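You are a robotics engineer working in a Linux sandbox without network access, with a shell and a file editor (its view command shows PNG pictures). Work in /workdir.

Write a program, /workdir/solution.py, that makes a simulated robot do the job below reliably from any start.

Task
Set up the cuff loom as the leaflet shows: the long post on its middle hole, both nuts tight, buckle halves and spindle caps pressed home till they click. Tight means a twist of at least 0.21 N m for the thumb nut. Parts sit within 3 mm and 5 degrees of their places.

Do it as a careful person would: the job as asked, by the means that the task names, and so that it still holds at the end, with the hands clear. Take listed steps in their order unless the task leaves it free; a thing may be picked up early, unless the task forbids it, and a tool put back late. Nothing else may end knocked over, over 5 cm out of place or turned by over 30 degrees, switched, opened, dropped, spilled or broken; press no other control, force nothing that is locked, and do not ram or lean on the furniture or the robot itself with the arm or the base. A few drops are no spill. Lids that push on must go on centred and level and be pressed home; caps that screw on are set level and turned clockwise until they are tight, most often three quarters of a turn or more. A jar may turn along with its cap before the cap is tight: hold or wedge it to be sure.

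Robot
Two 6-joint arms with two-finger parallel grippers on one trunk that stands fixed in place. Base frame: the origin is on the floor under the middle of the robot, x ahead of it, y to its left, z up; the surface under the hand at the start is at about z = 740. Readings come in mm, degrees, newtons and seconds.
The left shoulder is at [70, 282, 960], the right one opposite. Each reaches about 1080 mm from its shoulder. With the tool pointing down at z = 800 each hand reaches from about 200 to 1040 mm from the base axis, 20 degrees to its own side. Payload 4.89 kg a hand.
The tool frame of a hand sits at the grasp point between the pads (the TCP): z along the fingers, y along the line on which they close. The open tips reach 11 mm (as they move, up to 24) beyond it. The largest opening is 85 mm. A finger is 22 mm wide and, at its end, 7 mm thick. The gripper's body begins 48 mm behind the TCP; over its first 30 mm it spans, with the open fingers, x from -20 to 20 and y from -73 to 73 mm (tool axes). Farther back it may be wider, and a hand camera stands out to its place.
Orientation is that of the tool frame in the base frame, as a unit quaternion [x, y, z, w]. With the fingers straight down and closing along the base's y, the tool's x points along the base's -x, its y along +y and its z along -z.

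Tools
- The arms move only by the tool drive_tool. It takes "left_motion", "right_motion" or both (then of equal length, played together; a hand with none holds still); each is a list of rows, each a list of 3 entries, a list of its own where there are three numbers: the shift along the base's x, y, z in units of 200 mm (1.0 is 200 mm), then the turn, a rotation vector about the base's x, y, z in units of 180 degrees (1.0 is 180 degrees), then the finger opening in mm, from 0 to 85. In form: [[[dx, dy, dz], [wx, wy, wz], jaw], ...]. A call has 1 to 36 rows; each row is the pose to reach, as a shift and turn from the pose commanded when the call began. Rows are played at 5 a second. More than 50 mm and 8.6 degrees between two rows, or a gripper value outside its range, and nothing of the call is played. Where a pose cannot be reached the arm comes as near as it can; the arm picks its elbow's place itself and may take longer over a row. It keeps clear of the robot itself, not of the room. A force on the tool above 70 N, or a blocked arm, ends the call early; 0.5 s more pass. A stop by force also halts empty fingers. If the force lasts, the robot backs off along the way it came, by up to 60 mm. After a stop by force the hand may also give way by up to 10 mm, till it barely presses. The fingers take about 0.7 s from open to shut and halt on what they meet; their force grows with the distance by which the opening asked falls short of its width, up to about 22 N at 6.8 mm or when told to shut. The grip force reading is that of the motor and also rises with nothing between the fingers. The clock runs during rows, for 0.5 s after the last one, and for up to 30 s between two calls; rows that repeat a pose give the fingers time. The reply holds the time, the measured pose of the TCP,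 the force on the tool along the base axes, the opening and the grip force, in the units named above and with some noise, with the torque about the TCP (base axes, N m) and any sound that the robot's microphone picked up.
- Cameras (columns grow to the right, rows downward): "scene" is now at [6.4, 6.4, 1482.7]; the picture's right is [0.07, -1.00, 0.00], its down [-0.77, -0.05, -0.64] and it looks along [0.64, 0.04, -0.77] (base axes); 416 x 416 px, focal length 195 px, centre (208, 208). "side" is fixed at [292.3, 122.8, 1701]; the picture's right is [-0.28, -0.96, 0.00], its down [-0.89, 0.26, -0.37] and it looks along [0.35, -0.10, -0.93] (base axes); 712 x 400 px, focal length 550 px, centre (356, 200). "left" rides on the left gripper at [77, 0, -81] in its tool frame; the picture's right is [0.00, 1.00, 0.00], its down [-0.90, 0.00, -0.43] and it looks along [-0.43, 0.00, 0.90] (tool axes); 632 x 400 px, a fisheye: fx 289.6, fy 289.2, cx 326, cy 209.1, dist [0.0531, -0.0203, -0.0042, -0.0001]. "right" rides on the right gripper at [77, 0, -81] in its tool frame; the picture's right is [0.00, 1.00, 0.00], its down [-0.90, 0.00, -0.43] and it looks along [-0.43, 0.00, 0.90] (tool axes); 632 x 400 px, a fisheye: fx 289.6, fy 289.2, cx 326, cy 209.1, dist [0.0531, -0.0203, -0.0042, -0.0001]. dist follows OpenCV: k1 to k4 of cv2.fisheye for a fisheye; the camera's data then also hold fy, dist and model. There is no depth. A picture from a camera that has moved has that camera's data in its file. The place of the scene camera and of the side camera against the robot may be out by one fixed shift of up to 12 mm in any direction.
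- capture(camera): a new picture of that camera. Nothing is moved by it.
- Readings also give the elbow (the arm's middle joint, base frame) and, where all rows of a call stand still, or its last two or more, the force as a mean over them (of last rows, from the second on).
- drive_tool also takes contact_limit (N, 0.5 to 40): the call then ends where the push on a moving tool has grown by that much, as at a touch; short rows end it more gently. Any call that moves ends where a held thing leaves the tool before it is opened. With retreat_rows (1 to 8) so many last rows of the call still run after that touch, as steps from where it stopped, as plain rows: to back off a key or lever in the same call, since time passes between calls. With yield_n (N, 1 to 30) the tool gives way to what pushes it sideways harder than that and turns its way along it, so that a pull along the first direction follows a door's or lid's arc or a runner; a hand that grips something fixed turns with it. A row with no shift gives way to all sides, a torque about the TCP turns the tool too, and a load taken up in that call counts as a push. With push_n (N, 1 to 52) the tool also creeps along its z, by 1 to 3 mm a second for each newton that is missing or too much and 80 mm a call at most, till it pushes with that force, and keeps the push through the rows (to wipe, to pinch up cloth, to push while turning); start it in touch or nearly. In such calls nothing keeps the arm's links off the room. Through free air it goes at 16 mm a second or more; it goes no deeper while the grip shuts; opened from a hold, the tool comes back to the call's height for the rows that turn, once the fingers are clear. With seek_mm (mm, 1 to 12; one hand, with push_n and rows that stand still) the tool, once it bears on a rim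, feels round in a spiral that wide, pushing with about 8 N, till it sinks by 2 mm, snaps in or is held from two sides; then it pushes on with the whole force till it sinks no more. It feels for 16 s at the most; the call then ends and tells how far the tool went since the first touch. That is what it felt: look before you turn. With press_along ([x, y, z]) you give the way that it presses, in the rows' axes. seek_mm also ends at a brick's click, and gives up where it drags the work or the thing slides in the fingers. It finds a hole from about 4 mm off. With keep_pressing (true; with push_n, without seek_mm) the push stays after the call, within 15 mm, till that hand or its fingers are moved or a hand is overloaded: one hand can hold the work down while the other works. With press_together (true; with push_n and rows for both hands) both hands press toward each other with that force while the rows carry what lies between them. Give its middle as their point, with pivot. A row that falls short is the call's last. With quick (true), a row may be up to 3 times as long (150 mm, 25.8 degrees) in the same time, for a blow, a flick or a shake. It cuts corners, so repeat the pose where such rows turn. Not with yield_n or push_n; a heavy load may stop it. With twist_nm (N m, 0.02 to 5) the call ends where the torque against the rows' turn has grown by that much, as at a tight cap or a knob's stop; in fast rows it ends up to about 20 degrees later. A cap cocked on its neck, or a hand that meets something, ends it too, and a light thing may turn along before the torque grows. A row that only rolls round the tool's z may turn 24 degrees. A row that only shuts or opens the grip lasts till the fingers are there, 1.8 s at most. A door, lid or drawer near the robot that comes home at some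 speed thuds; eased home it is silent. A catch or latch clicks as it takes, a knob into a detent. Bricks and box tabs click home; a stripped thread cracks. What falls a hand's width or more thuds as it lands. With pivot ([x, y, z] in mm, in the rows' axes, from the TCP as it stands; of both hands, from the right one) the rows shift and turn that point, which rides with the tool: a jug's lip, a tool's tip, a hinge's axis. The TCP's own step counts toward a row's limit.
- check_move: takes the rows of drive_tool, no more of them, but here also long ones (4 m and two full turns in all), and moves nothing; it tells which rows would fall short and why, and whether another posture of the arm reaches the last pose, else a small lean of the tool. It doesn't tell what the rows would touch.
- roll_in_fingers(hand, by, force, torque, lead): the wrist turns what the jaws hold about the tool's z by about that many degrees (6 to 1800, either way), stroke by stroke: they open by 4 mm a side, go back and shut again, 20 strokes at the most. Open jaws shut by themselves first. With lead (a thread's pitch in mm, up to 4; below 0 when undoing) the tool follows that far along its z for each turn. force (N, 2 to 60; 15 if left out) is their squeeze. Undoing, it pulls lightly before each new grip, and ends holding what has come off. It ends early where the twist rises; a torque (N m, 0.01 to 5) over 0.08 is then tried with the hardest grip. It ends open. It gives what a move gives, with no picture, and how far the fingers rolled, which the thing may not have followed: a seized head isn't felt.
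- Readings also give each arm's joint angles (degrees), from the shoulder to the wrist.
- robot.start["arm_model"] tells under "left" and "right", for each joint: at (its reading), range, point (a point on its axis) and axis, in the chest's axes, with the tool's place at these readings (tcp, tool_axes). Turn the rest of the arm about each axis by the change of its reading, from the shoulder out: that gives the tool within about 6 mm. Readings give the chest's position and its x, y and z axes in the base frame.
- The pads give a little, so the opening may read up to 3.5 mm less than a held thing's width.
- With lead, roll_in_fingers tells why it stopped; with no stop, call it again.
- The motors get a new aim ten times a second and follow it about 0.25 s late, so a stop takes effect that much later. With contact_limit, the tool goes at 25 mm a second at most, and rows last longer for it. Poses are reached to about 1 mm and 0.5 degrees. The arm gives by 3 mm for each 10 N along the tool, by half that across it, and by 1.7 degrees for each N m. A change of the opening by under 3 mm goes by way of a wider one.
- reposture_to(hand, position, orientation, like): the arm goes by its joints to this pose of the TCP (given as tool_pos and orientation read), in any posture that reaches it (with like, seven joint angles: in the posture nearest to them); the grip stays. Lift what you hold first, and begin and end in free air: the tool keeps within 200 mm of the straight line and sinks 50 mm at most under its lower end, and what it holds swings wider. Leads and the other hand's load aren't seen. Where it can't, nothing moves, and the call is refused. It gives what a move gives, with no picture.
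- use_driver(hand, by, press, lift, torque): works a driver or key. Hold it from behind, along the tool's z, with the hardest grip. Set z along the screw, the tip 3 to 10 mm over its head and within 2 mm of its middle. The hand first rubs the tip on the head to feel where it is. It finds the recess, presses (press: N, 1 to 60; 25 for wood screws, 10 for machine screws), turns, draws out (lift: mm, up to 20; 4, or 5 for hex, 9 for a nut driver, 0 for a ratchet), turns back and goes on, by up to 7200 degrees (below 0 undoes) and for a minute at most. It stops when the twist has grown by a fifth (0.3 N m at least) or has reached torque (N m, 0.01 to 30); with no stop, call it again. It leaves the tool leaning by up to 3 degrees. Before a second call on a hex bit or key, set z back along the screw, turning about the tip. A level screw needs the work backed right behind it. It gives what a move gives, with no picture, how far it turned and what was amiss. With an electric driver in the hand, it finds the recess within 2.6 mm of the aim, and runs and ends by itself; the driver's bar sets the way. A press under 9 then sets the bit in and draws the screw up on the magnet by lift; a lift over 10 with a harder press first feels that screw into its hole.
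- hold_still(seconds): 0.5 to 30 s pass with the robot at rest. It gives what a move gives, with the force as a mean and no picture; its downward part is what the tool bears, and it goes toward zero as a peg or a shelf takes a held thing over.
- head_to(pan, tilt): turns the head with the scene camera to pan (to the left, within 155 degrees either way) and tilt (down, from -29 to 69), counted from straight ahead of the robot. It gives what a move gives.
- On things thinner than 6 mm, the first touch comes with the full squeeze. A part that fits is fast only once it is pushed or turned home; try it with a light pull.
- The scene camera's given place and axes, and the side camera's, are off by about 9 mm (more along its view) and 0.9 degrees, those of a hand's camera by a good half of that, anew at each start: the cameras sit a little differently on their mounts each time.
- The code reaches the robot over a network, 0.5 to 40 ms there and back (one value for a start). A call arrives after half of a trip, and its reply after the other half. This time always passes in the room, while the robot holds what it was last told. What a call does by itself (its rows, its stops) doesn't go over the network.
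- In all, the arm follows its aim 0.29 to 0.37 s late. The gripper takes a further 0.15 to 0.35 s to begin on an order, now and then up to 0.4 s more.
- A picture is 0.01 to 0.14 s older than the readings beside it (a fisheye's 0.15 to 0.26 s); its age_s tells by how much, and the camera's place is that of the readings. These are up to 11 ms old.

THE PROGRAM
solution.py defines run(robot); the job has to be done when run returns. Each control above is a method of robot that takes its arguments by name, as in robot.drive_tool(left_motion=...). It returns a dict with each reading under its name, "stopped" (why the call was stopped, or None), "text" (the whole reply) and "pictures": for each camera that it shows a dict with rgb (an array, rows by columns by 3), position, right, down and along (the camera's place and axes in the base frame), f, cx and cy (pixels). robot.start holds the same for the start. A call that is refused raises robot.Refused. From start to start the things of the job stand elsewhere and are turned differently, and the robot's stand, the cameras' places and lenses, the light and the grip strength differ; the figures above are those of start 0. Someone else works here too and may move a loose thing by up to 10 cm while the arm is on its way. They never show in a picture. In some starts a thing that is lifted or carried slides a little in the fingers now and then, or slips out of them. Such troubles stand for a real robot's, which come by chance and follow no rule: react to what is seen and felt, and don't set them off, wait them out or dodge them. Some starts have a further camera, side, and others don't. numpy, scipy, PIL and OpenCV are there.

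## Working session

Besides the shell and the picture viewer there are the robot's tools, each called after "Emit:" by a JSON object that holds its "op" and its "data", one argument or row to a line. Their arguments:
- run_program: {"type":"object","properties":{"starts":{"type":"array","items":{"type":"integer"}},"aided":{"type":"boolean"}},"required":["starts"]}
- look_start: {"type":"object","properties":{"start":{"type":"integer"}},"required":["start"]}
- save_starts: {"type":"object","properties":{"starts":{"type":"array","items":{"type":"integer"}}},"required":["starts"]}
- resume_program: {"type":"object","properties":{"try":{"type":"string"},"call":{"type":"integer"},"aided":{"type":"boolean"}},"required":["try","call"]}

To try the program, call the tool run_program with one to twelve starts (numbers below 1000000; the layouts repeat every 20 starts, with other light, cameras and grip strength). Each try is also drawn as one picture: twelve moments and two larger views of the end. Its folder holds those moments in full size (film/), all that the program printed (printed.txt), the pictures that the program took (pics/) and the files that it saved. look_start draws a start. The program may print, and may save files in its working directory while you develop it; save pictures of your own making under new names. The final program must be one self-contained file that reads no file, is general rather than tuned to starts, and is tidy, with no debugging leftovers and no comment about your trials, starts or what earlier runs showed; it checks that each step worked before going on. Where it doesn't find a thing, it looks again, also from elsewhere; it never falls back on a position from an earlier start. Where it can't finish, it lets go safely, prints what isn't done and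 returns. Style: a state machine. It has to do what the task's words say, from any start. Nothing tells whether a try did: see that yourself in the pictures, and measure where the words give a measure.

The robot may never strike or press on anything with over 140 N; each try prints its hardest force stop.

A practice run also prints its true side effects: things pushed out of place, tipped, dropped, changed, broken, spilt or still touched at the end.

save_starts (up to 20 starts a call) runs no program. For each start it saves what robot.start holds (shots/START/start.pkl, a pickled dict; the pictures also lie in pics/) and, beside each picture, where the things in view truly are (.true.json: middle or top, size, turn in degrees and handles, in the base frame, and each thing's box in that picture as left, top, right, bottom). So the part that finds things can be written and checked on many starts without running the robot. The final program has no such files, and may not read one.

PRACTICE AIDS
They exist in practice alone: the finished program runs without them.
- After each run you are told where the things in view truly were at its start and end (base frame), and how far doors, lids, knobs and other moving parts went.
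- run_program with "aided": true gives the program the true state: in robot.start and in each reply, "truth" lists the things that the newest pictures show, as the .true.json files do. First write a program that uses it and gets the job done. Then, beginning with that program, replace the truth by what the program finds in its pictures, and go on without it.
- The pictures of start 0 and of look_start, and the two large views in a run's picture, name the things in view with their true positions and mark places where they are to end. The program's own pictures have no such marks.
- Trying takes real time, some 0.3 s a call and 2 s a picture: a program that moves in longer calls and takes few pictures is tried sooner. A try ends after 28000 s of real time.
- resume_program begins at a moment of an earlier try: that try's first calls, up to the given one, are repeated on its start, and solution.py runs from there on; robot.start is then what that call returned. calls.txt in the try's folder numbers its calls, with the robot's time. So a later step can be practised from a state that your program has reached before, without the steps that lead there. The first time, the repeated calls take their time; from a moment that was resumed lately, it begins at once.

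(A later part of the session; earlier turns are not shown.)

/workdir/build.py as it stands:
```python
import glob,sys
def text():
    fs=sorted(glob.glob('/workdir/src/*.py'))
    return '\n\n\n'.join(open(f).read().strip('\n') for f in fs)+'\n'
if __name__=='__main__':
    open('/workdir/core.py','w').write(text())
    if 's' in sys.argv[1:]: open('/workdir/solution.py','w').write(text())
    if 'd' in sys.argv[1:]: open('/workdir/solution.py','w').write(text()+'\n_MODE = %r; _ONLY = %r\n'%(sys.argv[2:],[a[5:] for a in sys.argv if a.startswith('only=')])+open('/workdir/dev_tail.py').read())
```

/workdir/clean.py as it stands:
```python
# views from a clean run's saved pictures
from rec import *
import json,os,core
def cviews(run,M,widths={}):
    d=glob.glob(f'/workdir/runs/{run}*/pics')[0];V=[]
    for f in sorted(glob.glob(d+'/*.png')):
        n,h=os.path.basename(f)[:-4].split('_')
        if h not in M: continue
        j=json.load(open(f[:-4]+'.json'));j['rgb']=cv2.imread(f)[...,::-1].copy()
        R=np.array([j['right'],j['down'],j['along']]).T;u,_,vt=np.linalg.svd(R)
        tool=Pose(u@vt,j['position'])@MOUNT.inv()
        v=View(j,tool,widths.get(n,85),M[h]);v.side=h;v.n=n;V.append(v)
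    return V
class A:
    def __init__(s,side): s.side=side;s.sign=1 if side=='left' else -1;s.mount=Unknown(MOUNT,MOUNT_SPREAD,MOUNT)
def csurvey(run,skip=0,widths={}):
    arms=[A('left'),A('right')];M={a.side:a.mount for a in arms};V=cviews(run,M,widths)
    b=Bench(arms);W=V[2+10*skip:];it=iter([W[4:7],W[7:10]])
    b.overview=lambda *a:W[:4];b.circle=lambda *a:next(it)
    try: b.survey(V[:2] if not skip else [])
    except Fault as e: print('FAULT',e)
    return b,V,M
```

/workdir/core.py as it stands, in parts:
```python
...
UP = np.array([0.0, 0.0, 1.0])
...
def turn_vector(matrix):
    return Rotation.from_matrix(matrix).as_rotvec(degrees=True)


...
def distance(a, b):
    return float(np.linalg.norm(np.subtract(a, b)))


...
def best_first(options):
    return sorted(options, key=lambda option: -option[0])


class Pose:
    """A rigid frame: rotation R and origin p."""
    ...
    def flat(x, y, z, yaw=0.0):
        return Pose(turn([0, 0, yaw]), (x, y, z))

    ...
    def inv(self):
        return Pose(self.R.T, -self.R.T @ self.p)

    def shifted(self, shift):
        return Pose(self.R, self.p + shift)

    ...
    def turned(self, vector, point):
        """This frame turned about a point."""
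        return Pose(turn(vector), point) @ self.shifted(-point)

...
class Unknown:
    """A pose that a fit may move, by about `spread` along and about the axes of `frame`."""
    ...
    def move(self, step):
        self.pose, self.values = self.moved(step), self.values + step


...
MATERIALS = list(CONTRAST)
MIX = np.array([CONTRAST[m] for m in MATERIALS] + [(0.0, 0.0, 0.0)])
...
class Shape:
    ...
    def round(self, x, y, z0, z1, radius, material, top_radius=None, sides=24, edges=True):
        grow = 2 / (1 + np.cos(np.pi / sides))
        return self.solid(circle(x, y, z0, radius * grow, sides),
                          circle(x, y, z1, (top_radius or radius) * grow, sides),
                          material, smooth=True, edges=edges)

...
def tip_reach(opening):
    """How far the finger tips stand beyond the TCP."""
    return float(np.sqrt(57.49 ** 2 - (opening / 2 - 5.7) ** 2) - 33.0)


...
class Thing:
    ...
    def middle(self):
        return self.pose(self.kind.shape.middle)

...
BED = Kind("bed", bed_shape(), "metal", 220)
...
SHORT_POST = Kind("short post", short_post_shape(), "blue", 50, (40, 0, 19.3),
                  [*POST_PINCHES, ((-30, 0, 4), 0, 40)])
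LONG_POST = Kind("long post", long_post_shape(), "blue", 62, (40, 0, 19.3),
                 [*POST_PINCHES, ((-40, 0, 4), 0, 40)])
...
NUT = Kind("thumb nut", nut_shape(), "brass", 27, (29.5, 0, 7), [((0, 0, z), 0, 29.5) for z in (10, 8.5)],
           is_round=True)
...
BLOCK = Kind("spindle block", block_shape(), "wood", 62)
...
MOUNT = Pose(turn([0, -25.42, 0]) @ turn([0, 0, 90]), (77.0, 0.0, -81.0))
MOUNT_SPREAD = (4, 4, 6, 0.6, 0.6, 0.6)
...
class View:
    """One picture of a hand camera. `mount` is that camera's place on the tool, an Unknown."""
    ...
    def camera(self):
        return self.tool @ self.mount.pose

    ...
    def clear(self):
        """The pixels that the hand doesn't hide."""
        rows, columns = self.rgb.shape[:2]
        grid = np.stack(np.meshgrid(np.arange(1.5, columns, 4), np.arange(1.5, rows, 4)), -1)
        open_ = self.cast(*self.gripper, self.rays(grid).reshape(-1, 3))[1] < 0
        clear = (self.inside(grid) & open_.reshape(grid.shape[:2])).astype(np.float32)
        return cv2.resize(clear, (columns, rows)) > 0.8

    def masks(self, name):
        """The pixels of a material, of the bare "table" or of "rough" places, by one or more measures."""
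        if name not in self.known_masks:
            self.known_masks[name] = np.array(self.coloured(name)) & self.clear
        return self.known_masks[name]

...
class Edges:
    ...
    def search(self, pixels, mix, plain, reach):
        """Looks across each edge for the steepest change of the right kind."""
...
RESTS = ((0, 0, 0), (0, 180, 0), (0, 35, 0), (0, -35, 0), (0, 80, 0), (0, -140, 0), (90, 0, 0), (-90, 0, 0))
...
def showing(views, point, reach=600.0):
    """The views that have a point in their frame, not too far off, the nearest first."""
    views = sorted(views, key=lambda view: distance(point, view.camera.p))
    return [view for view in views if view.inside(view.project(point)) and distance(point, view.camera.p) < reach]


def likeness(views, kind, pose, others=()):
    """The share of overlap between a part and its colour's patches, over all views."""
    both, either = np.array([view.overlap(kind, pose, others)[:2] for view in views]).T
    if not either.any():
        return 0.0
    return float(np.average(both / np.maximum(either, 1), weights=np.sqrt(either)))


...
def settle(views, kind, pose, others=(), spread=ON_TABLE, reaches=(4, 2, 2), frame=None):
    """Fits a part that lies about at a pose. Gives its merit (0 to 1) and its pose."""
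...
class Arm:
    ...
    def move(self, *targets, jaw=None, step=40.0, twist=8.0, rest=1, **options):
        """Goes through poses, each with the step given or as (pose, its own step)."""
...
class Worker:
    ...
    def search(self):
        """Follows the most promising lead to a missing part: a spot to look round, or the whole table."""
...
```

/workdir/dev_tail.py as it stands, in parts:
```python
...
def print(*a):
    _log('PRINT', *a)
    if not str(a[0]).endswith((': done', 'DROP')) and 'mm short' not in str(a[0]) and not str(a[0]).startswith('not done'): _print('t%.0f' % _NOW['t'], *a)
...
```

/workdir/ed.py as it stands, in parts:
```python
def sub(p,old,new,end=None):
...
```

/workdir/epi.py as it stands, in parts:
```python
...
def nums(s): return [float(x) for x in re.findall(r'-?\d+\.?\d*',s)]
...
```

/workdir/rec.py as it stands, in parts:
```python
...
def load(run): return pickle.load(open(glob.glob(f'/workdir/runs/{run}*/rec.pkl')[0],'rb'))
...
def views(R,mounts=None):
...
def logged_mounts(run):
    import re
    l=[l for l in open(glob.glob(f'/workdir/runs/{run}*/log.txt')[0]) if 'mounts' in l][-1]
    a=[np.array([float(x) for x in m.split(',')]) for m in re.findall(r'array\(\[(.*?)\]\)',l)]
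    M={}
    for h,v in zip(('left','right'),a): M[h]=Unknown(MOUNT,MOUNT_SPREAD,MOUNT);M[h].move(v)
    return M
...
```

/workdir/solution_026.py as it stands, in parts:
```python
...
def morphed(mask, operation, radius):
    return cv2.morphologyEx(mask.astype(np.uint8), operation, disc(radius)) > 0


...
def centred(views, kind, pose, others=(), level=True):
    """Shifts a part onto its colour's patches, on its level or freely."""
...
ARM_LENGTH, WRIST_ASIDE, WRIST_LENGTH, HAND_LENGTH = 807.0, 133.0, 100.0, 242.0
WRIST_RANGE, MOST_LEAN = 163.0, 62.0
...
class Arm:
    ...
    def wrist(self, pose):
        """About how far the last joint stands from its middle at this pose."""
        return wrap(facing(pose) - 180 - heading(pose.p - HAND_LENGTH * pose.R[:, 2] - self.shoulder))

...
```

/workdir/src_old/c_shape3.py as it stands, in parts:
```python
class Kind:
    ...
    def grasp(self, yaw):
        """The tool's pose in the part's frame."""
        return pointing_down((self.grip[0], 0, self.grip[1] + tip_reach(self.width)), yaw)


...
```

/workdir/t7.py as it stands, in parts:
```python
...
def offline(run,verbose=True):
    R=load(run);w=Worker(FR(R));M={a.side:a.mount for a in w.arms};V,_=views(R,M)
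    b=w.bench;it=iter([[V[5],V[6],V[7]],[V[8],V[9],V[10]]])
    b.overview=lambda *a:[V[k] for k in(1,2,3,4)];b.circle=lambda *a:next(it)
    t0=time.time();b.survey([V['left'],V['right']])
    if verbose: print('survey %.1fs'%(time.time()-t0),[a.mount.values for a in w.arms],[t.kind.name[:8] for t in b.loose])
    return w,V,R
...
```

View /workdir/tmp/a.png

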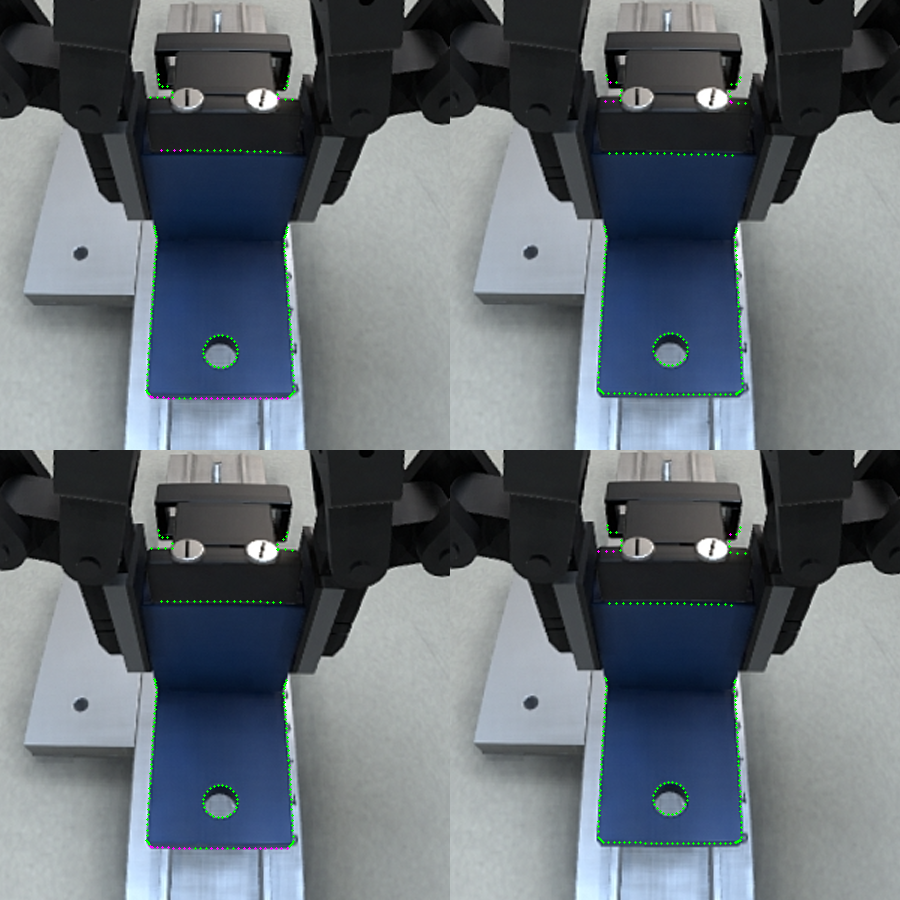

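```bash
cd /workdir; cat > t64.py <<'E'
import glob,re,numpy as np,sys,collections
f=lambda s:np.array([float(x) for x in s.split()])
rows=collections.defaultdict(list)
for log in sorted(sum([glob.glob(f'runs/{r}*/log.txt') for r in sys.argv[1:]],[])):
    st='';first=None;tilt=0
    for l in open(log):
        if l.startswith('STATE'): st=l.split()[1]
        m=re.search(r'#\d+ [lr] t\d+ .* tilt ([\d.]+) F',l)
        if m: tilt=float(m[1])
        m=re.match(r'\s+settle measure_held (.*) merit ([\d.]+) .* tilt ([\d.]+) moved \[(.*?)\] truth-est \[(.*?)\] tilt (\d+)',l)
        if m: first=m
        m=re.match(r'\s+held merit ([\d.]+) change \[(.*?)\] \[(.*?)\] truth-est \[(.*?)\] tilt (\d+)',l)
        if m and first and st=='aim':
            rows[first[1]].append((log[5:-8],float(first[2]),float(m[1]),f(m[2]),f(m[3])[1],f(first[5]),f(m[4]),int(m[5]),tilt));first=None
np.set_printoptions(precision=1,suppress=True)
for k,r in rows.items():
    ch=[x for x in r if abs(x[4])>0.3 or x[2]>x[1]+0.005]
    print(k,len(r),'first merit pct',np.percentile([x[1]*100 for x in r],[5,25,50,75]),'changed',len(ch))
    for x in ch[:14]: print('   ',x[0],'%.2f->%.2f'%x[1:3],'lean %.1f'%x[4],'err %.1f -> %.1f'%(np.linalg.norm(x[5]),np.linalg.norm(x[6])),'true tilt',x[7],'tool',x[8])
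E
python3 t64.py 020 022 023 024 028
```

```text
short post 44 first merit pct [83.2 88.8 90.5 92. ] changed 6
    022_start72 0.83->0.88 lean -3.9 err 0.9 -> 1.5 true tilt 89 tool 0.1
    022_start75 0.87->0.90 lean -2.1 err 0.7 -> 0.7 true tilt 90 tool 0.3
    023_start74 0.76->0.91 lean -5.5 err 2.9 -> 0.7 true tilt 87 tool 0.1
    023_start75 0.84->0.90 lean -2.5 err 0.6 -> 0.6 true tilt 90 tool 0.1
    023_start76 0.81->0.92 lean -3.9 err 1.9 -> 0.9 true tilt 88 tool 0.4
    028_start108 0.86->0.87 lean -2.6 err 2.4 -> 1.2 true tilt 90 tool 0.4
long post 46 first merit pct [68.5 86.2 91.  92. ] changed 11
    020_start58 0.83->0.91 lean -2.6 err 1.3 -> 0.4 true tilt 87 tool 0.5
    020_start59 0.71->0.86 lean -4.2 err 2.8 -> 0.6 true tilt 85 tool 0.3
    022_start69 0.73->0.85 lean -1.9 err 2.4 -> 1.6 true tilt 87 tool 0.2
    022_start69 0.70->0.85 lean 0.7 err 6.1 -> 1.2 true tilt 90 tool 2.1
    022_start69 0.66->0.87 lean 1.3 err 7.2 -> 1.9 true tilt 90 tool 1.3
    022_start69 0.81->0.85 lean 0.4 err 1.9 -> 0.7 true tilt 90 tool 0.3
    022_start75 0.73->0.85 lean -1.8 err 1.8 -> 0.9 true tilt 87 tool 0.0
    022_start76 0.64->0.85 lean -5.4 err 4.7 -> 0.5 true tilt 84 tool 0.3
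    023_start70 0.68->0.88 lean -4.1 err 3.8 -> 0.5 true tilt 85 tool 0.3
    024_start83 0.77->0.90 lean -4.2 err 2.5 -> 0.8 true tilt 86 tool 0.4
    024_start90 0.86->0.88 lean -3.0 err 2.5 -> 0.8 true tilt 86 tool 0.1
thumb nut 73 first merit pct [87. 93. 94. 95.] changed 1
    020_start56 0.77->0.89 lean -0.1 err 4.8 -> 1.0 true tilt 0 tool 0.0
buckle tongue 39 first merit pct [66.8 70.  78.  82. ] changed 3
    020_start59 0.73->0.78 lean 2.5 err 0.9 -> 0.6 true tilt 86 tool 0.4
    023_start68 0.77->0.79 lean -4.6 err 1.5 -> 0.9 true tilt 86 tool 0.2
    028_start108 0.73->0.74 lean -6.1 err 1.7 -> 1.2 true tilt 86 tool 0.3
buckle socket 33 first merit pct [68.8 72.  77.  85. ] changed 5
    020_start59 0.61->0.80 lean 4.0 err 3.8 -> 1.6 true tilt 84 tool 0.5
    023_start70 0.85->0.88 lean -3.2 err 1.1 -> 0.7 true tilt 88 tool 0.4
    023_start76 0.84->0.86 lean -2.5 err 1.0 -> 0.8 true tilt 88 tool 0.1
    023_start80 0.87->0.87 lean -2.5 err 0.3 -> 0.5 true tilt 90 tool 0.2
    028_start110 0.78->0.88 lean -4.3 err 0.8 -> 0.4 true tilt 87 tool 0.2
spindle 66 first merit pct [58.  68.  72.  75.8] changed 7
    020_start55 0.71->0.75 lean -0.5 err 0.5 -> 0.5 true tilt 0 tool 0.2
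    022_start77 0.74->0.78 lean -0.2 err 0.5 -> 0.7 true tilt 0 tool 0.3
    024_start81 0.57->0.57 lean -4.0 err 0.6 -> 3.4 true tilt 0 tool 0.2
    024_start81 0.41->0.46 lean 4.1 err 3.9 -> 2.5 true tilt 7 tool 3.8
    028_start108 0.56->0.66 lean -2.3 err 1.9 -> 1.5 true tilt 2 tool 44.9
    028_start113 0.47->0.64 lean 5.4 err 17.9 -> 6.2 true tilt 0 tool 0.3
    028_start113 0.72->0.81 lean -5.5 err 5.3 -> 0.7 true tilt 6 tool 5.3
orange bobbin 31 first merit pct [92.5 93.5 94.  96. ] changed 0
green bobbin 31 first merit pct [94. 95. 96. 96.] changed 0
spindle cap 103 first merit pct [73.1 85.  89.  93. ] changed 3
    022_start77 0.87->0.90 lean -5.6 err 0.3 -> 1.2 true tilt 1 tool 0.6
    024_start86 0.74->0.77 lean 6.9 err 0.2 -> 3.4 true tilt 2 tool 2.0
    028_start108 0.67->0.77 lean -4.9 err 4.2 -> 2.5 true tilt 0 tool 0.3
```

```bash
cd /workdir; grep -n -B2 -A8 "^MIX" src/*.py; cat src/d_view4.py; cat epi.py | head -40; cat ed.py
```

```text
src/c_shape.py-9-}
src/c_shape.py-10-MATERIALS = list(CONTRAST)
src/c_shape.py:11:MIX = np.array([CONTRAST[m] for m in MATERIALS] + [(0.0, 0.0, 0.0)])
src/c_shape.py-12-METAL = MATERIALS.index("metal")
src/c_shape.py-13-
src/c_shape.py-14-
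src/c_shape.py-15-def circle(x, y, z, radius, sides=24):
src/c_shape.py-16-    a = np.arange(sides) * 2 * np.pi / sides
src/c_shape.py-17-    return np.c_[x + radius * np.cos(a), y + radius * np.sin(a), np.full(sides, z)]
src/c_shape.py-18-
src/c_shape.py-19-
# ----------------------------------------------------------------------------- heights

CLEAR = TABLE + 100  # A height above the loom and all its parts.
BLOCKED = 60.0  # The cost of a pose at which the hand would touch something.


class Relief:
    """How high things stand over each spot of the table, once for each margin round them."""

    CELL, MARGINS, COSTS = 1.5, (0, 1, 3, 5, 8), (BLOCKED, 12, 5, 2, 0.7, 0)
    GRID = np.dstack(np.broadcast_arrays(*np.meshgrid(*(np.arange(*ends, 1.5) for ends in AREA.T)), TABLE))

    def __init__(self, bodies, ground=0.0):
        heights = (self.GRID[..., 2] + ground).astype(np.float32)
        solids = [pose(solid[3]) for shape, pose in bodies for solid in shape.solids]
        for corners in sorted(solids, key=lambda corners: corners[:, 2].max()):
            cv2.fillConvexPoly(heights, cv2.convexHull(self.cells(corners)), float(corners[:, 2].max()))
        self.heights = np.dstack([cv2.dilate(heights, disc(margin)) for margin in self.MARGINS])

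    def cells(self, points):
        cells = np.round((points[..., :2] - AREA[0]) / self.CELL)
        return np.clip(cells, 0, np.subtract(self.GRID.shape[1::-1], 1)).astype(np.int32)

    def under(self, points):
        cells = self.cells(points)
        return self.heights[cells[..., 1], cells[..., 0]]

    def gaps(self, points):
        """For each margin, by how much the points stay above everything."""
        return (points[..., 2:] - self.under(points)).min(-2)

    def cost(self, points):
        gaps = self.gaps(points)
        return self.COSTS[(gaps > 0.7).sum()] + max(0.0, -gaps[0])


# ----------------------------------------------------------------------------- a dropped spindle

class SpindleFinder:
    """Finds a spindle, which has no colour of its own, by its outline in views of one spot."""

    REACH, MARGIN = 120, 80
    # One side of the outline: point (along the axis, across the line of sight, toward the eye),
    # tangent and weight. Edges that run on beyond the ends count against it.
    SIDE = np.array([(x, 4, 0, 1, 0, 0, 1) for x in (-34, -28, -13, -5, 3, 11, 19, 27, 34)]
                    + [(x, 1.5, 0, 0, 1, 0, 1.5) for x in (-37.5, 37.5)]
                    + [(x, 4, 0, 1, 0, 0, -1) for x in (-44, 44)]
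                    + [(-21.5 + 2 * np.sign(z), 9 * y, 9 * z, 0, -z, y, 1.5)
                       for y, z, _ in np.roll(circle(0, 0, 0, 1, 12), 2, 0)[:5].round(2)])
    OUTLINE = np.vstack([SIDE, SIDE * (1, -1, 1, 1, -1, 1, 1)])

    def __init__(self, views, spot, others):
        self.views, self.spot, self.others = views, spot, others
        self.low, self.relief = spot[:2] - self.REACH - self.MARGIN, Relief(others)
        self.maps, self.random = [self.new_edges(view) for view in views], np.random.default_rng(0)

    def new_edges(self, view):
        """The edges of grey things in a view, as cast on the table, without those of known things."""
        size = 2 * (self.REACH + self.MARGIN)
        edges = edge_map([view], self.low, self.low + size, TABLE, 1.0, faint=3.0)[:size, :size].copy()
        for shape, pose in near(self.others, self.spot, size / 2):
            for point in view.on_level(view.project(pose(Edges(view, shape, pose, 1).points)), TABLE):
                cv2.circle(edges, np.round(point[:2] - self.low).astype(int).tolist(), 3, (0, 0), -1)
        grid = np.dstack(np.broadcast_arrays(*np.meshgrid(*(self.low[:, None] + np.arange(size))), TABLE))
        colour = view.sample(view.colour, view.project(grid))
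        grey = (np.ptp(colour, axis=2) < 0.22 * colour.max(2)) & (colour.max(2) > 65)
        return edges @ (1, 1j) * cv2.dilate(grey.astype(np.uint8), np.ones((5, 5)))

    def best(self, middles, axes):
        """The one of these spindles whose outline the views bear out best, as (evidence, middle, axis)."""
        evidence = np.zeros(len(middles))
        for view, edges in zip(self.views, self.maps):
            eye = view.camera.p
            side = unit(np.cross(axes, middles - eye))
            frames = np.stack([axes, side, np.cross(axes, side)], 1)
            rays, tangents = (middles - eye)[:, None] + self.OUTLINE[:, :3] @ frames, self.OUTLINE[:, 3:6] @ frames
            slopes = rays[..., :2] / rays[..., 2:]
            x, y = np.clip(eye[:2] + slopes * (TABLE - eye[2]) - self.low + 0.5, 0, len(edges) - 1).astype(int).T
            along = (tangents[..., :2] - slopes * tangents[..., 2:]) @ (1, -1j)
            met = -(edges[y, x].T * along ** 2 / (np.abs(along) ** 2 + 1e-3)).real.reshape(len(middles), 2, -1)
            evidence += (0.7 * met.min(1) + 0.3 * met.mean(1)) @ self.SIDE[:, 6] / self.SIDE[:, 6].clip(0).sum()
        i = evidence.argmax()
        return evidence[i] / len(self.views), middles[i], axes[i]

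    def resting(self, cell, upright):
        """The best of many spindles that lie or stand at random on whatever is in a cell."""
        count = 600 if upright else 1200
        axes = unit(self.random.normal(size=(count, 3)) * (1, 1, 0.2) + 1000 * upright * UP)
        middles = self.spot + np.c_[cell + self.random.uniform(-10, 10, (count, 2)), np.zeros(count)]
        underside = middles[:, None] + np.linspace(-36, 36, 6)[:, None] * axes[:, None]
        underside[..., 2] -= (1.5,) if upright else (4, 9, 4, 4, 4, 4)
        return self.best(middles - self.relief.gaps(underside)[:, :1] * UP, axes)

    def refined(self, middle, axis):
        """Tries ever smaller changes, and between them slides and reversals along the axis."""
        for size in (0.5, 0, 1, 0, 1, 0.5, 0, 0.5, 0.25, 0.25):
            shifts, slides, turns = self.random.normal(size=(3, 300, 3)) * np.sign(np.arange(300))[:, None]
            middles = middle + size * shifts * (1, 1, 4) + (4 * size or 20) * slides[:, :1] * axis
            axes = unit(axis + size * turns * (0.05, 0.05, 0.15)) * (1 if size else np.copysign(1, turns[:, :1] + 1e-9))
            evidence, middle, axis = self.best(middles, axes)
        return evidence, Thing(SPINDLE, Pose(aligned(axis), middle - SPINDLE.shape.middle[2] * axis))

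    def candidates(self):
        """Spindles that rest on something, as (merit, thing)."""
        cells, guessed, found = list(product(range(-self.REACH, self.REACH + 1, 20), repeat=2)), [], []
        for upright, count in ((False, 27), (True, 12)):
            starts = best_first(self.resting(cell, upright) for cell in cells)[:count]
            guessed += ranked(self.refined(*start[1:]) for start in starts)[:count // 3]
        for evidence, thing in guessed:
            share, thing.pose = settle(self.views, SPINDLE, thing.pose, self.others, (3, 3, 3, 4, 4, 4), (3, 2, 2))
            if self.relief.gaps(thing.pose(SPINDLE.shape.points))[0] > -6:
                found.append((1.2 * evidence + 0.6 * share, Thing(SPINDLE, SPINDLE.plainest(thing.pose))))
        return found
"""Search episodes of recorded runs: bench state, views, truth."""
from t7 import *
import re,os
KINDS={k.name:k for k in (SHORT_POST,LONG_POST,TONGUE,SOCKET,NUT,SPINDLE,ORANGE,GREEN,CAP,BLOCK,BED)}
TN={'buckle tongue':'red buckle tongue','buckle socket':'red buckle socket','spindle':'bobbin spindle'}
def nums(s): return [float(x) for x in re.findall(r'-?\d+\.?\d*',s)]
def episodes(run,only=None,first_only=False):
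    R=load(run);V,M=views(R,logged_mounts(run));L=open(glob.glob(f'runs/{run}*/log.txt')[0]).read().split('\n')
    w=Worker(FR(R));b=w.bench;pics=[];job=None;taken=None;n=0;state=None
    for i,l in enumerate(L):
        if l.startswith('STATE'):
            state=l.split()[1];pics=[];name=' '.join(l.split()[2:-1]);job=next((j for j in w.jobs if j.name==name),None)
            if state=='recover' or state=='set_down': n=0
        elif 'capture pic' in l: pics.append(int(l.split()[-1]))
        elif 'mounts' in l:
            x=nums(l.split('bed')[1]);b.bed=Thing(BED,Pose.flat(*x[:4]));b.loose=[]
            for m in L[i+1:i+14]:
                g=re.match(r'\s+([a-z ]+) \[(.*)',m)
                if g and g[1] in KINDS: b.loose.append(Thing(KINDS[g[1]],Pose.flat(*nums(g[2])[:4])))
            sv=[V[k] for k in pics];sp=[t for t in b.loose if t.kind is SPINDLE]
            b.block=Thing(BLOCK,Pose.flat(*(sp[0].pose.p+sp[1].pose.p)[:2]/2,TABLE,heading(sp[0].pose.p-sp[1].pose.p)))
            b.find_clutter(sv);b.first=(sv,b.bodies())
        elif 'taking cost' in l and state=='pick':
            p=np.array(nums(l.split('[')[1])[:3]);c=[t for t in b.loose if t.kind is job.kind and distance(t.middle[:2],p[:2])<45]
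            if c: b.loose.remove(c[0])
        elif 'bed share' in l:
            x=nums(l)
            if x[0]>0.55: b.move_bed(Pose.flat(*x[1:5]))
        elif l.startswith('PRINT') and l.endswith(': done'):
            job.thing=Thing(job.kind,w.planner.home(job));b.mounted.append(job.thing)
        elif l.strip().startswith('candidates'):
            n+=1
            if only and not any(o in job.name for o in only) or first_only and n>1: continue
            vs=[V[k] for k in pics];known=[t for t in b.loose+b.mounted if t.kind is job.kind]
            tr=[t for v in vs for t in v.truth or [] if t['name']==TN.get(job.kind.name,job.kind.name) and all(distance(t['centre'],k.middle)>9 for k in known)]
            tr=list({tuple(t['centre']):t for t in tr}.values())
            yield dict(run=run,w=w,bench=b,job=job,views=vs,pics=pics,truth=tr,n=n,line=l)
RUNS=['019_start%d'%s for s in range(48,54)]
def sub(p,old,new,end=None):
    p=p if '/' in p or p.endswith('.py') else f'/workdir/src/{p}.py'
    s=open(p).read()
    assert old in s,(p,old)
    if end is not None:
        i=s.index(old);j=s.index(end,i);s=s[:i]+new+s[j:]
    else: s=s.replace(old,new,1)
    open(p,'w').write(s)
```

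```bash
cd /workdir; sed -n 1,13p src/c_shape.py; cat > t65.py <<'E'
# in-hand views of posts with truth -> pickle
from epi import *
out=[]
for d in sorted(glob.glob('runs/02*/rec.pkl')):
    run=d.split('/')[1]
    R=load(run);V,M=views(R,logged_mounts(run));st='';bed=None
    for l in open(f'runs/{run}/log.txt'):
        if l.startswith('STATE'): st=l
        if 'mounts' in l: bed=Pose.flat(*nums(l.split('bed')[1])[:4])
        if 'capture pic' in l and st.startswith(('STATE aim short post','STATE aim long post')):
            v=V[int(l.split()[-1])];name=' '.join(st.split()[2:4])
            t=[t for t in v.truth or [] if t['name']==name]
            if t: out.append((run,name,dict(rgb=v.rgb,f=v.focal[0],fy=v.focal[1],cx=v.centre[0],cy=v.centre[1],dist=v.dist),(v.tool.R,v.tool.p),v.mount.values,(bed.R,bed.p),t[0]))
pickle.dump(out,open('tmp/held_posts.pkl','wb'));print(len(out))
E
python3 t65.py
cat > t66.py <<'E'
from rec import *
import core,sys
D=pickle.load(open('tmp/held_posts.pkl','rb'))
base=MIX.copy();bi=MATERIALS.index('blue')
for mix in (base[bi],(-0.9,-0.1,0.5),(-0.9,-0.2,0.35),(-0.8,-0.3,0.1)):
    MIX[bi]=mix;res=[]
    for run,name,pic,tool,mv,bed,t in D:
        m=Unknown(MOUNT,MOUNT_SPREAD,MOUNT);m.move(mv);tool=Pose(*tool);v=View(pic,tool,40,m)
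        kind=SHORT_POST if name=='short post' else LONG_POST;others=[(BED.shape,Pose(*bed))]
        pads=tool@Pose(p=(0,0,tip_reach(40)-10))
        m0,p0=best_first([settle([v],kind,tool@h.grasp.inv(),others,(2,0.3,0.5,0,0,0.3),frame=pads) for h in kind.holds])[0]
        fs=[settle([v],kind,p0.turned(lean*tool.R[:,1],pads.p).shifted(-drop*UP),others,(4,0.3,4,0,6,0.3),(6,3,2,2),pads) for drop,lean in product((0,4),(0,-7,7))]
        m1,p1=best_first(fs)[0]
        res.append((name=='short post',90-t['tilt'],m0,m1,turn_vector(tool.R.T@p1.R@p0.R.T@tool.R)[1],distance(p1(kind.shape.middle),t['centre'])))
    r=np.array(res);print('mix',mix)
    for s in (1,0):
        a=r[(r[:,0]==s)&(r[:,1]<=1)];b=r[(r[:,0]==s)&(r[:,1]>1)]
        print('  short' if s else '  long',len(a),'m0',np.percentile(a[:,2],[5,50]),'gain',np.percentile(a[:,3]-a[:,2],[50,95,100]),'lean',np.percentile(a[:,4],[5,50,95]),'err %.2f'%np.median(a[:,5]),'| slid gain',b[:,3]-b[:,2],'lean err',abs(b[:,4])-b[:,1])
E
python3 t66.py
```

```text
# ----------------------------------------------------------------------------- shapes

# For each material, the mix of red, green and blue in which it stands out from grey things.
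CONTRAST = {
    "red": (1.0, -0.5, -0.5), "blue": (-0.9, 0.0, 0.9), "brass": (0.5, 0.5, -1.0),
    "orange": (0.9, 0.0, -0.9), "green": (-0.3, 1.0, -0.7), "wood": (1.0, 0.0, -1.0),
    "black": (-0.33, -0.33, -0.33), "metal": (0.0, 0.0, 0.0),
}
MATERIALS = list(CONTRAST)
MIX = np.array([CONTRAST[m] for m in MATERIALS] + [(0.0, 0.0, 0.0)])
METAL = MATERIALS.index("metal")

54
mix [-0.9  0.   0.9]
  short 24 m0 [0.86 0.9 ] gain [0.02 0.06 0.07] lean [-4.05 -2.05  1.17] err 0.88 | slid gain [0.19] lean err [0.69]
  long 24 m0 [0.68 0.9 ] gain [0.01 0.17 0.3 ] lean [-0.35  0.66  1.19] err 0.90 | slid gain [0.06 0.18 0.1  0.23 0.16] lean err [-0.42 -1.09 -1.47 -0.53  0.28]
mix (-0.9, -0.1, 0.5)
  short 24 m0 [0.9  0.93] gain [0.01 0.03 0.03] lean [-1.72 -0.31  0.98] err 0.87 | slid gain [0.13] lean err [1.07]
  long 24 m0 [0.69 0.92] gain [0.   0.21 0.3 ] lean [-1.27  0.36  0.9 ] err 0.66 | slid gain [0.04 0.14 0.06 0.24 0.15] lean err [-0.54 -0.17 -0.59  0.07 -0.4 ]
mix (-0.9, -0.2, 0.35)
  short 24 m0 [0.89 0.92] gain [0.01 0.03 0.08] lean [-1.34 -0.05  1.1 ] err 0.67 | slid gain [0.13] lean err [1.23]
  long 24 m0 [0.69 0.91] gain [0.   0.2  0.28] lean [-1.2   0.35  0.78] err 0.61 | slid gain [0.07 0.14 0.07 0.24 0.15] lean err [-0.53 -0.06 -0.54  0.25 -0.55]
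mix (-0.8, -0.3, 0.1)
  short 24 m0 [0.89 0.91] gain [0.01 0.04 0.04] lean [-0.92  0.02  1.17] err 0.64 | slid gain [0.14] lean err [1.49]
  long 24 m0 [0.69 0.91] gain [0.   0.19 0.28] lean [-1.42  0.4   0.75] err 0.71 | slid gain [0.06 0.13 0.07 0.24 0.13] lean err [-0.62  0.12 -0.16  0.44 -0.54]
```

```bash
cd /workdir; cat > t67.py <<'E'
# survey check on all clean runs + records: margins between true and false candidates
from clean import *
from t7 import offline
import core,sys,time,io,contextlib
TN={'buckle tongue':'red buckle tongue','buckle socket':'red buckle socket','spindle':'bobbin spindle'}
def truth(start):
    T={}
    for f in glob.glob(f'shots/{start%20}/pics/*.true.json')+glob.glob(f'shots/{start%20}/*.true.json'):
        j=json.load(open(f));j=j['things'] if isinstance(j,dict) else j
        for t in j:
            c=t.get('centre') or t.get('middle')
            if c: T[(t['name'],tuple(c))]=1
    return list(T)
LOG=[];_st=core.standing
def st(views,kinds,others=(),calibrated=True,rests=RESTS[:1]):
    r=_st(views,kinds,others,calibrated,rests)
    if calibrated and kinds[0] is not BLOCK: LOG.extend(r)
    return r
core.standing=st
for run in sys.argv[1:]:
    LOG.clear();start=int(run.split('start')[1]);T=truth(start);t0=time.time()
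    if os.path.exists(f'runs/{run}/rec.pkl'):
        try: w,V,R=offline(run,False);b=w.bench;M={a.side:a.mount for a in w.arms}
        except Fault as e: print(run,'FAULT',e);continue
    else:
        b,V,M=csurvey(run)
        if not b.bed: print(run);continue
    def err(t): return min([distance(np.array(c[:2]),t.middle[:2]) for n,c in T if n==TN.get(t.kind.name,t.kind.name)] or [99])
    good=[(m,t) for m,t in LOG if err(t)<6];bad=[(m,t) for m,t in LOG if err(t)>=6]
    g=min(good,key=lambda x:x[0]);w=max(bad,key=lambda x:x[0],default=None)
    print(run,'%.0fs'%(time.time()-t0),len(b.loose),'err %.2f'%np.mean([min(err(t),5) for t in b.loose]),'post %.2f'%min([m for m,t in good if 'post' in t.kind.name] or [0]),'weakest %.2f %s'%(g[0],g[1].kind.name[-6:]),'false %.2f %s %s'%(w[0],w[1].kind.name[-4:],np.round(w[1].middle[:2])) if w else '','z',*['%.1f'%m.values[2] for m in M.values()],flush=True)
E
A=$(ls runs | grep "^02[67]_" | tr '\n' ' '); B=$(ls runs/02*/rec.pkl | cut -d/ -f2 | tr '\n' ' '); echo "$A" > tmp/A; echo "$B" > tmp/B
export OMP_NUM_THREADS=1 OPENBLAS_NUM_THREADS=1; (python3 t67.py $A > tmp/s_old_a.txt 2>&1 & python3 t67.py $B > tmp/s_old_b.txt 2>&1; wait); cat tmp/s_old_a.txt tmp/s_old_b.txt | sed 's/_start/_/;s/  */ /g'
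```

```text
026_100 15s 12 err 0.54 post 0.82 weakest 0.82 t post false 0.58 nut [ 696. -436.] z -0.5 -0.8
026_101 15s 12 err 0.43 post 0.86 weakest 0.81 mb nut false 0.56 nut [ 647. -385.] z 2.1 -10.3
026_102 14s 12 err 0.72 post 0.79 weakest 0.79 g post false 0.79 nut [649. 603.] z 6.3 -8.2
026_103 14s 12 err 0.83 post 0.80 weakest 0.80 t post false 0.57 nut [ 648. -433.] z 0.7 4.3
026_104 16s 12 err 0.88 post 0.87 weakest 0.85 mb nut false 0.58 cap [ 629. -302.] z 7.6 15.0
026_105 13s 12 err 0.95 post 0.77 weakest 0.77 t post false 0.54 cap [1011. -302.] z 9.4 4.7
026_106 12s 12 err 0.67 post 0.86 weakest 0.85 socket false 0.53 nut [ 698. -488.] z -6.7 -3.8
026_107 14s 12 err 0.86 post 0.88 weakest 0.88 t post false 0.63 cap [ 756. -137.] z -10.2 -5.4
FAULT the close pictures don't show the parts where the overview did
026_108
026_109 13s 12 err 0.60 post 0.85 weakest 0.85 t post false 0.63 nut [ 749. -436.] z 2.9 -6.1
FAULT the close pictures don't show the parts where the overview did
026_110
026_111 15s 12 err 0.81 post 0.88 weakest 0.84 mb nut false 0.74 nut [648. 603.] z -10.4 -3.1
027_112 12s 12 err 0.73 post 0.81 weakest 0.81 g post false 0.59 cap [ 997. -379.] z -2.1 -14.6
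027_113 13s 12 err 0.66 post 0.87 weakest 0.87 t post false 0.71 cap [1054. 558.] z -2.9 5.3
027_114 14s 12 err 0.78 post 0.77 weakest 0.77 t post false 0.62 nut [ 698. -386.] z -3.4 4.5
027_115 14s 12 err 0.62 post 0.88 weakest 0.87 tongue false 0.56 nut [ 642. -435.] z -0.6 6.1
027_116 16s 12 err 0.53 post 0.87 weakest 0.87 t post false 0.59 cap [755. -78.] z -1.7 0.5
027_117 14s 12 err 1.03 post 0.77 weakest 0.77 g post false 0.58 cap [1003. -448.] z 5.9 1.9
027_118 15s 12 err 0.63 post 0.80 weakest 0.80 g post false 0.60 nut [ 746. -533.] z -11.6 12.7
027_119 14s 12 err 0.55 post 0.86 weakest 0.81 bobbin false 0.70 cap [1058. 557.] z -4.4 -6.9
027_128 15s 12 err 0.88 post 0.83 weakest 0.80 mb nut false 0.71 cap [1059. 551.] z -9.0 11.1
027_137 13s 12 err 0.80 post 0.86 weakest 0.86 t post false 0.58 nut [ 747. -487.] z 0.3 2.3
020_54 16s 12 err 0.36 post 0.79 weakest 0.79 t post false 0.62 nut [ 698. -384.] z -2.7 -7.3
020_57 FAULT the close pictures don't show the parts where the overview did
020_58 13s 12 err 0.59 post 0.86 weakest 0.85 tongue false 0.60 nut [ 746. -534.] z 9.1 -2.1
022_68 12s 12 err 0.59 post 0.83 weakest 0.82 le cap false 0.57 cap [988. 575.] z 7.6 -6.0
022_69 14s 12 err 0.60 post 0.84 weakest 0.80 socket false 0.79 cap [ 962. -616.] z 6.4 3.2
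022_70 14s 12 err 0.32 post 0.86 weakest 0.86 t post false 0.57 nut [1062. -497.] z -5.4 -4.2
022_71 14s 12 err 0.31 post 0.86 weakest 0.84 socket false 0.75 nut [649. 603.] z -8.7 -0.3
022_72 12s 12 err 0.45 post 0.85 weakest 0.76 mb nut false 0.57 nut [ 748. -437.] z 4.2 -0.3
022_73 15s 12 err 0.51 post 0.85 weakest 0.85 t post false 0.60 cap [1050. 555.] z -6.5 1.6
022_74 13s 12 err 0.41 post 0.80 weakest 0.80 t post false 0.59 nut [ 698. -385.] z -3.6 -2.0
022_75 14s 12 err 0.55 post 0.81 weakest 0.81 t post false 0.55 nut [ 646. -433.] z -6.7 -6.4
022_76 13s 12 err 0.50 post 0.85 weakest 0.85 t post false 0.59 nut [ 749. -385.] z 8.0 -2.2
022_77 13s 12 err 0.44 post 0.85 weakest 0.85 t post false 0.59 cap [ 727. -399.] z -8.7 -12.8
023_76 13s 12 err 0.39 post 0.85 weakest 0.85 t post false 0.58 nut [ 749. -386.] z 8.0 -2.4
023_78 14s 12 err 0.48 post 0.88 weakest 0.85 tongue false 0.61 nut [ 747. -538.] z 1.5 -2.4
023_80 15s 12 err 0.54 post 0.81 weakest 0.81 t post false 0.66 cap [ 901. -615.] z 2.2 -12.5
024_83 15s 12 err 0.39 post 0.80 weakest 0.80 t post false 0.56 nut [ 647. -435.] z 5.9 -4.2
024_85 12s 12 err 0.54 post 0.84 weakest 0.83 mb nut false 0.55 nut [ 748. -385.] z 0.9 -10.5
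024_89 15s 12 err 0.39 post 0.85 weakest 0.85 t post false 0.64 cap [ 729. -351.] z -3.0 5.4
025_93 14s 12 err 0.39 post 0.83 weakest 0.83 t post false 0.57 cap [984. 581.] z 3.8 -10.8
028_100 14s 12 err 0.55 post 0.84 weakest 0.84 t post false 0.58 nut [ 696. -435.] z -0.2 -1.3
028_108 FAULT the close pictures don't show the parts where the overview did
028_110 16s 12 err 0.43 post 0.86 weakest 0.86 t post false 0.57 nut [ 537. -614.] z 4.8 -6.4
028_113 13s 12 err 0.44 post 0.87 weakest 0.87 t post false 0.66 cap [1054. 557.] z -2.7 5.1
028_115 13s 12 err 0.49 post 0.88 weakest 0.87 tongue false 0.56 nut [ 648. -435.] z -0.8 5.8
```

```bash
cd /workdir
python3 - <<'E'
from ed import sub
sub('c_shape','"blue": (-0.9, 0.0, 0.9)','"blue": (-0.9, -0.15, 0.45)')
sub('d_view','''        return [found]

    def draw''','''        if name == "blue":  # Upright faces are dull in the shade, and take on their neighbours' tints.
            dull = (hue > low) & (hue < 260) & (saturation > 0.22) & (value > 15)
            return [found, found | dull & morphed(found, cv2.MORPH_DILATE, 15)]
        return [found]

    def draw''')
sub('d_view3','''                elif merit > 0.45 and len(seeing) > 1:
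                    merit, pose = settle(seeing, kind, centred(seeing, kind, pose, around), around)
''','''                elif len(seeing) == 1:
                    merit -= 0.12
                elif merit > 0.45:
                    merit, pose = settle(seeing, kind, centred(seeing, kind, pose, around), around)
''')
sub('d_view3','''    Once the cameras are calibrated, all views that have the place in frame must agree on its pose.
''','''    Once the cameras are calibrated, all views that have the place in frame must agree on its pose,
    and what only one of them has in frame counts for less.
''')
sub('e_arm','''        wrist = (abs(self.wrist(pose)) + swing + lean / 2) / WRIST_RANGE
        if max(*stretches, 0.24 / min(stretches), wrist, lean / MOST_LEAN) > 1 or pose.p[0] < 250:
            return np.inf
        return 3 * max(stretches) ** 6 + wrist ** 4 + max(0.0, -self.sign * pose.p[1] - 100) / 100
''','''        wrist = (abs(self.wrist(pose)) + swing + lean / 2) / WRIST_RANGE
        cramp = TRUNK / max(1.0, min(pose.p[0], pose([0, 0, -HAND_LENGTH])[0]))
        if max(*stretches, 0.24 / min(stretches), wrist, cramp, lean / MOST_LEAN) > 1:
            return np.inf
        return 3 * max(stretches) ** 6 + wrist ** 4 + 8 * cramp ** 10 + max(0.0, -self.sign * pose.p[1] - 100) / 100
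''')
sub('e_arm','''WRIST_RANGE, MOST_LEAN = 163.0, 62.0
''','''WRIST_RANGE, MOST_LEAN = 163.0, 62.0
TRUNK = 250.0  # Hand and wrist keep this far ahead of the trunk.
''')
sub('i_work','max(promises, default=0) < 0.4','max(promises, default=0) < 0.33')
E
python3 build.py; export OMP_NUM_THREADS=1 OPENBLAS_NUM_THREADS=1; (python3 t67.py $(cat tmp/A) > tmp/s_new_a.txt 2>&1 & python3 t67.py $(cat tmp/B) > tmp/s_new_b.txt 2>&1; wait); cat tmp/s_new_a.txt tmp/s_new_b.txt | sed 's/_start/_/;s/  */ /g;s/weakest/w/;s/false/f/'
```

```text
026_100 16s 12 err 0.53 post 0.92 w 0.88 tongue f 0.58 nut [ 696. -436.] z -0.4 -0.7
026_101 18s 12 err 0.45 post 0.93 w 0.81 mb nut f 0.55 nut [ 647. -385.] z 2.1 -10.4
026_102 15s 12 err 0.69 post 0.89 w 0.80 mb nut f 0.79 nut [649. 603.] z 6.5 -8.3
026_103 16s 12 err 0.85 post 0.90 w 0.87 mb nut f 0.57 nut [ 648. -433.] z 0.7 4.1
026_104 18s 12 err 0.90 post 0.93 w 0.83 mb nut f 0.58 cap [ 629. -302.] z 7.6 15.0
026_105 14s 12 err 0.87 post 0.90 w 0.80 mb nut f 0.51 nut [ 748. -383.] z 9.4 4.9
026_106 14s 12 err 0.62 post 0.93 w 0.86 socket f 0.54 nut [ 697. -488.] z -6.7 -3.6
026_107 17s 12 err 0.91 post 0.93 w 0.90 socket f 0.62 cap [ 756. -137.] z -10.1 -5.6
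026_108 16s 12 err 0.77 post 0.90 w 0.78 mb nut f 0.55 cap [1003. 577.] z 10.1 -11.9
026_109 13s 12 err 0.57 post 0.91 w 0.85 mb nut f 0.62 nut [ 748. -436.] z 2.9 -6.1
FAULT the close pictures don't show the parts where the overview did
026_110
026_111 17s 12 err 0.82 post 0.93 w 0.85 mb nut f 0.74 nut [648. 603.] z -10.5 -3.1
027_112 16s 12 err 0.74 post 0.73 w 0.73 g post f 0.60 cap [ 998. -378.] z -2.2 -14.5
027_113 16s 12 err 0.63 post 0.94 w 0.87 socket f 0.59 cap [1054. 558.] z -2.9 5.4
027_114 15s 12 err 0.70 post 0.85 w 0.85 t post f 0.61 nut [ 698. -386.] z -3.4 4.6
027_115 16s 12 err 0.64 post 0.93 w 0.86 tongue f 0.57 nut [ 648. -434.] z -0.6 6.3
027_116 18s 12 err 0.57 post 0.89 w 0.86 mb nut f 0.58 nut [ 747. -386.] z -1.8 0.4
027_117 17s 12 err 0.99 post 0.85 w 0.85 g post f 0.58 cap [1003. -448.] z 5.9 2.1
027_118 18s 12 err 0.64 post 0.91 w 0.86 mb nut f 0.57 nut [ 744. -538.] z -11.5 12.7
027_119 15s 12 err 0.58 post 0.92 w 0.82 bobbin f 0.57 cap [1058. 557.] z -4.5 -6.8
027_128 19s 12 err 0.90 post 0.90 w 0.79 mb nut f 0.62 cap [1060. 550.] z -9.1 11.2
027_137 16s 12 err 0.83 post 0.92 w 0.88 socket f 0.58 nut [ 747. -487.] z 0.3 2.4
020_54 16s 12 err 0.33 post 0.90 w 0.86 tongue f 0.62 nut [ 698. -384.] z -2.7 -7.3
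020_57 FAULT the close pictures don't show the parts where the overview did
020_58 14s 12 err 0.57 post 0.94 w 0.85 tongue f 0.61 nut [ 746. -534.] z 9.2 -2.1
022_68 12s 12 err 0.60 post 0.91 w 0.82 le cap f 0.53 nut [ 642. -539.] z 7.5 -5.8
022_69 15s 12 err 0.55 post 0.90 w 0.82 socket f 0.68 cap [ 963. -612.] z 6.4 3.3
022_70 15s 12 err 0.31 post 0.92 w 0.86 socket f 0.53 nut [ 647. -385.] z -5.4 -4.1
022_71 14s 12 err 0.29 post 0.93 w 0.84 socket f 0.63 nut [649. 603.] z -8.8 -0.3
022_72 13s 12 err 0.42 post 0.93 w 0.76 mb nut f 0.57 nut [ 748. -437.] z 4.1 -0.2
022_73 16s 12 err 0.49 post 0.92 w 0.85 socket f 0.54 cap [976. 567.] z -6.4 1.6
022_74 14s 12 err 0.36 post 0.91 w 0.87 socket f 0.59 nut [ 698. -385.] z -3.5 -2.1
022_75 14s 12 err 0.54 post 0.91 w 0.88 socket f 0.55 nut [ 646. -433.] z -6.7 -6.4
022_76 14s 12 err 0.51 post 0.92 w 0.87 mb nut f 0.59 nut [ 749. -385.] z 8.0 -2.4
022_77 16s 12 err 0.42 post 0.92 w 0.86 socket f 0.58 cap [ 728. -399.] z -8.7 -12.7
023_76 16s 12 err 0.39 post 0.92 w 0.87 mb nut f 0.58 nut [ 749. -385.] z 7.9 -2.5
023_78 18s 12 err 0.48 post 0.94 w 0.85 tongue f 0.61 nut [ 747. -538.] z 1.5 -2.4
023_80 17s 12 err 0.53 post 0.91 w 0.84 tongue f 0.56 cap [ 901. -616.] z 2.2 -12.2
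024_83 16s 12 err 0.39 post 0.89 w 0.88 mb nut f 0.56 nut [ 647. -435.] z 5.9 -4.2
024_85 15s 12 err 0.47 post 0.93 w 0.83 mb nut f 0.56 nut [ 748. -385.] z 1.0 -10.4
024_89 17s 12 err 0.36 post 0.92 w 0.86 socket f 0.64 cap [ 729. -351.] z -3.1 5.3
025_93 15s 12 err 0.37 post 0.91 w 0.84 socket f 0.57 cap [983. 581.] z 3.9 -10.7
028_100 17s 12 err 0.54 post 0.92 w 0.88 tongue f 0.58 nut [ 696. -435.] z -0.1 -1.3
028_108 FAULT the close pictures don't show the parts where the overview did
028_110 21s 12 err 0.42 post 0.93 w 0.89 socket f 0.56 cap [1024. -8.] z 4.8 -6.3
028_113 15s 12 err 0.44 post 0.92 w 0.88 socket f 0.55 cap [977. 569.] z -2.6 5.2
028_115 17s 12 err 0.46 post 0.94 w 0.86 tongue f 0.56 nut [ 648. -435.] z -0.8 5.9
```

```bash
cd /workdir; cat > t68.py <<'E'
from clean import *
import core
ims=[]
def outl(v,mat,i=-1):
    m=v.masks(mat)[i];e=m&~morphed(m,cv2.MORPH_ERODE,1);old=v.rgb;v.rgb=old.copy();v.rgb[e]=(255,255,0);return old
_cal=core.calibrate;AN=[]
def cal(views,things): _cal(views,things);AN.append(things)
core.calibrate=cal
b,V,M=csurvey('026_start110')
for t in AN[0]: print(t.kind.name,t.middle,['%.2f'%likeness([v],t.kind,t.pose) for v in V[:12]])
b,V,M=csurvey('027_start112')
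t=[t for t in b.loose if t.kind is LONG_POST][0];print(t.middle,t.pose.yaw)
for v in showing(V[:12],t.middle)[:6]:
    o=outl(v,'blue');ims.append(draw(v,[t.body],crop=(t.middle,60),sc=2,text='%.2f'%likeness([v],t.kind,t.pose)));v.rgb=o
b,V,M=csurvey('026_start102')
for p in ([649,603,747.],*[t.middle for t in b.loose if t.kind is NUT]):
    pose=Pose(p=np.array(p)*(1,1,0)+(0,0,740))
    for v in showing(V[:12],np.array(p))[:4]:
        ims.append(draw(v,[(NUT.shape,pose)],crop=(p,30),sc=4,text='%.2f %.0f'%(likeness([v],NUT,pose),distance(v.camera.p,p))))
while len(ims)%6: ims.append(ims[0]*0)
cv2.imwrite('tmp/a.png',np.vstack([np.hstack(ims[i:i+6]) for i in range(0,len(ims),6)])[...,::-1])
E
python3 t68.py
```

```text
FAULT the close pictures don't show the parts where the overview did
short post [ 616.41 -118.33  770.55] ['0.95', '0.92', '0.92', '0.00', '0.90', '0.81', '0.96', '0.96', '0.92', '0.00', '0.00', '0.00']
long post [669.86 307.77 770.55] ['0.93', '0.91', '0.95', '0.92', '0.00', '0.00', '0.89', '0.00', '0.00', '0.92', '0.14', '0.13']
orange bobbin [672.04 -19.03 762.  ] ['0.94', '0.95', '0.94', '0.00', '0.94', '0.00', '0.96', '0.98', '0.94', '0.95', '0.00', '0.00']
green bobbin [ 747.73 -105.69  762.  ] ['0.91', '0.92', '0.94', '0.00', '0.92', '0.89', '0.94', '0.96', '0.95', '0.91', '0.00', '0.00']
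buckle socket [408.36 369.94 746.3 ] ['0.00', '0.00', '0.00', '0.84', '0.00', '0.00', '0.00', '0.00', '0.00', '0.00', '0.00', '0.91']
buckle tongue [ 568.95 -200.49  746.3 ] ['0.00', '0.82', '0.79', '0.00', '0.86', '0.83', '0.88', '0.85', '0.92', '0.00', '0.00', '0.00']
[734.88 173.82 770.55] 98.57657430632746
```

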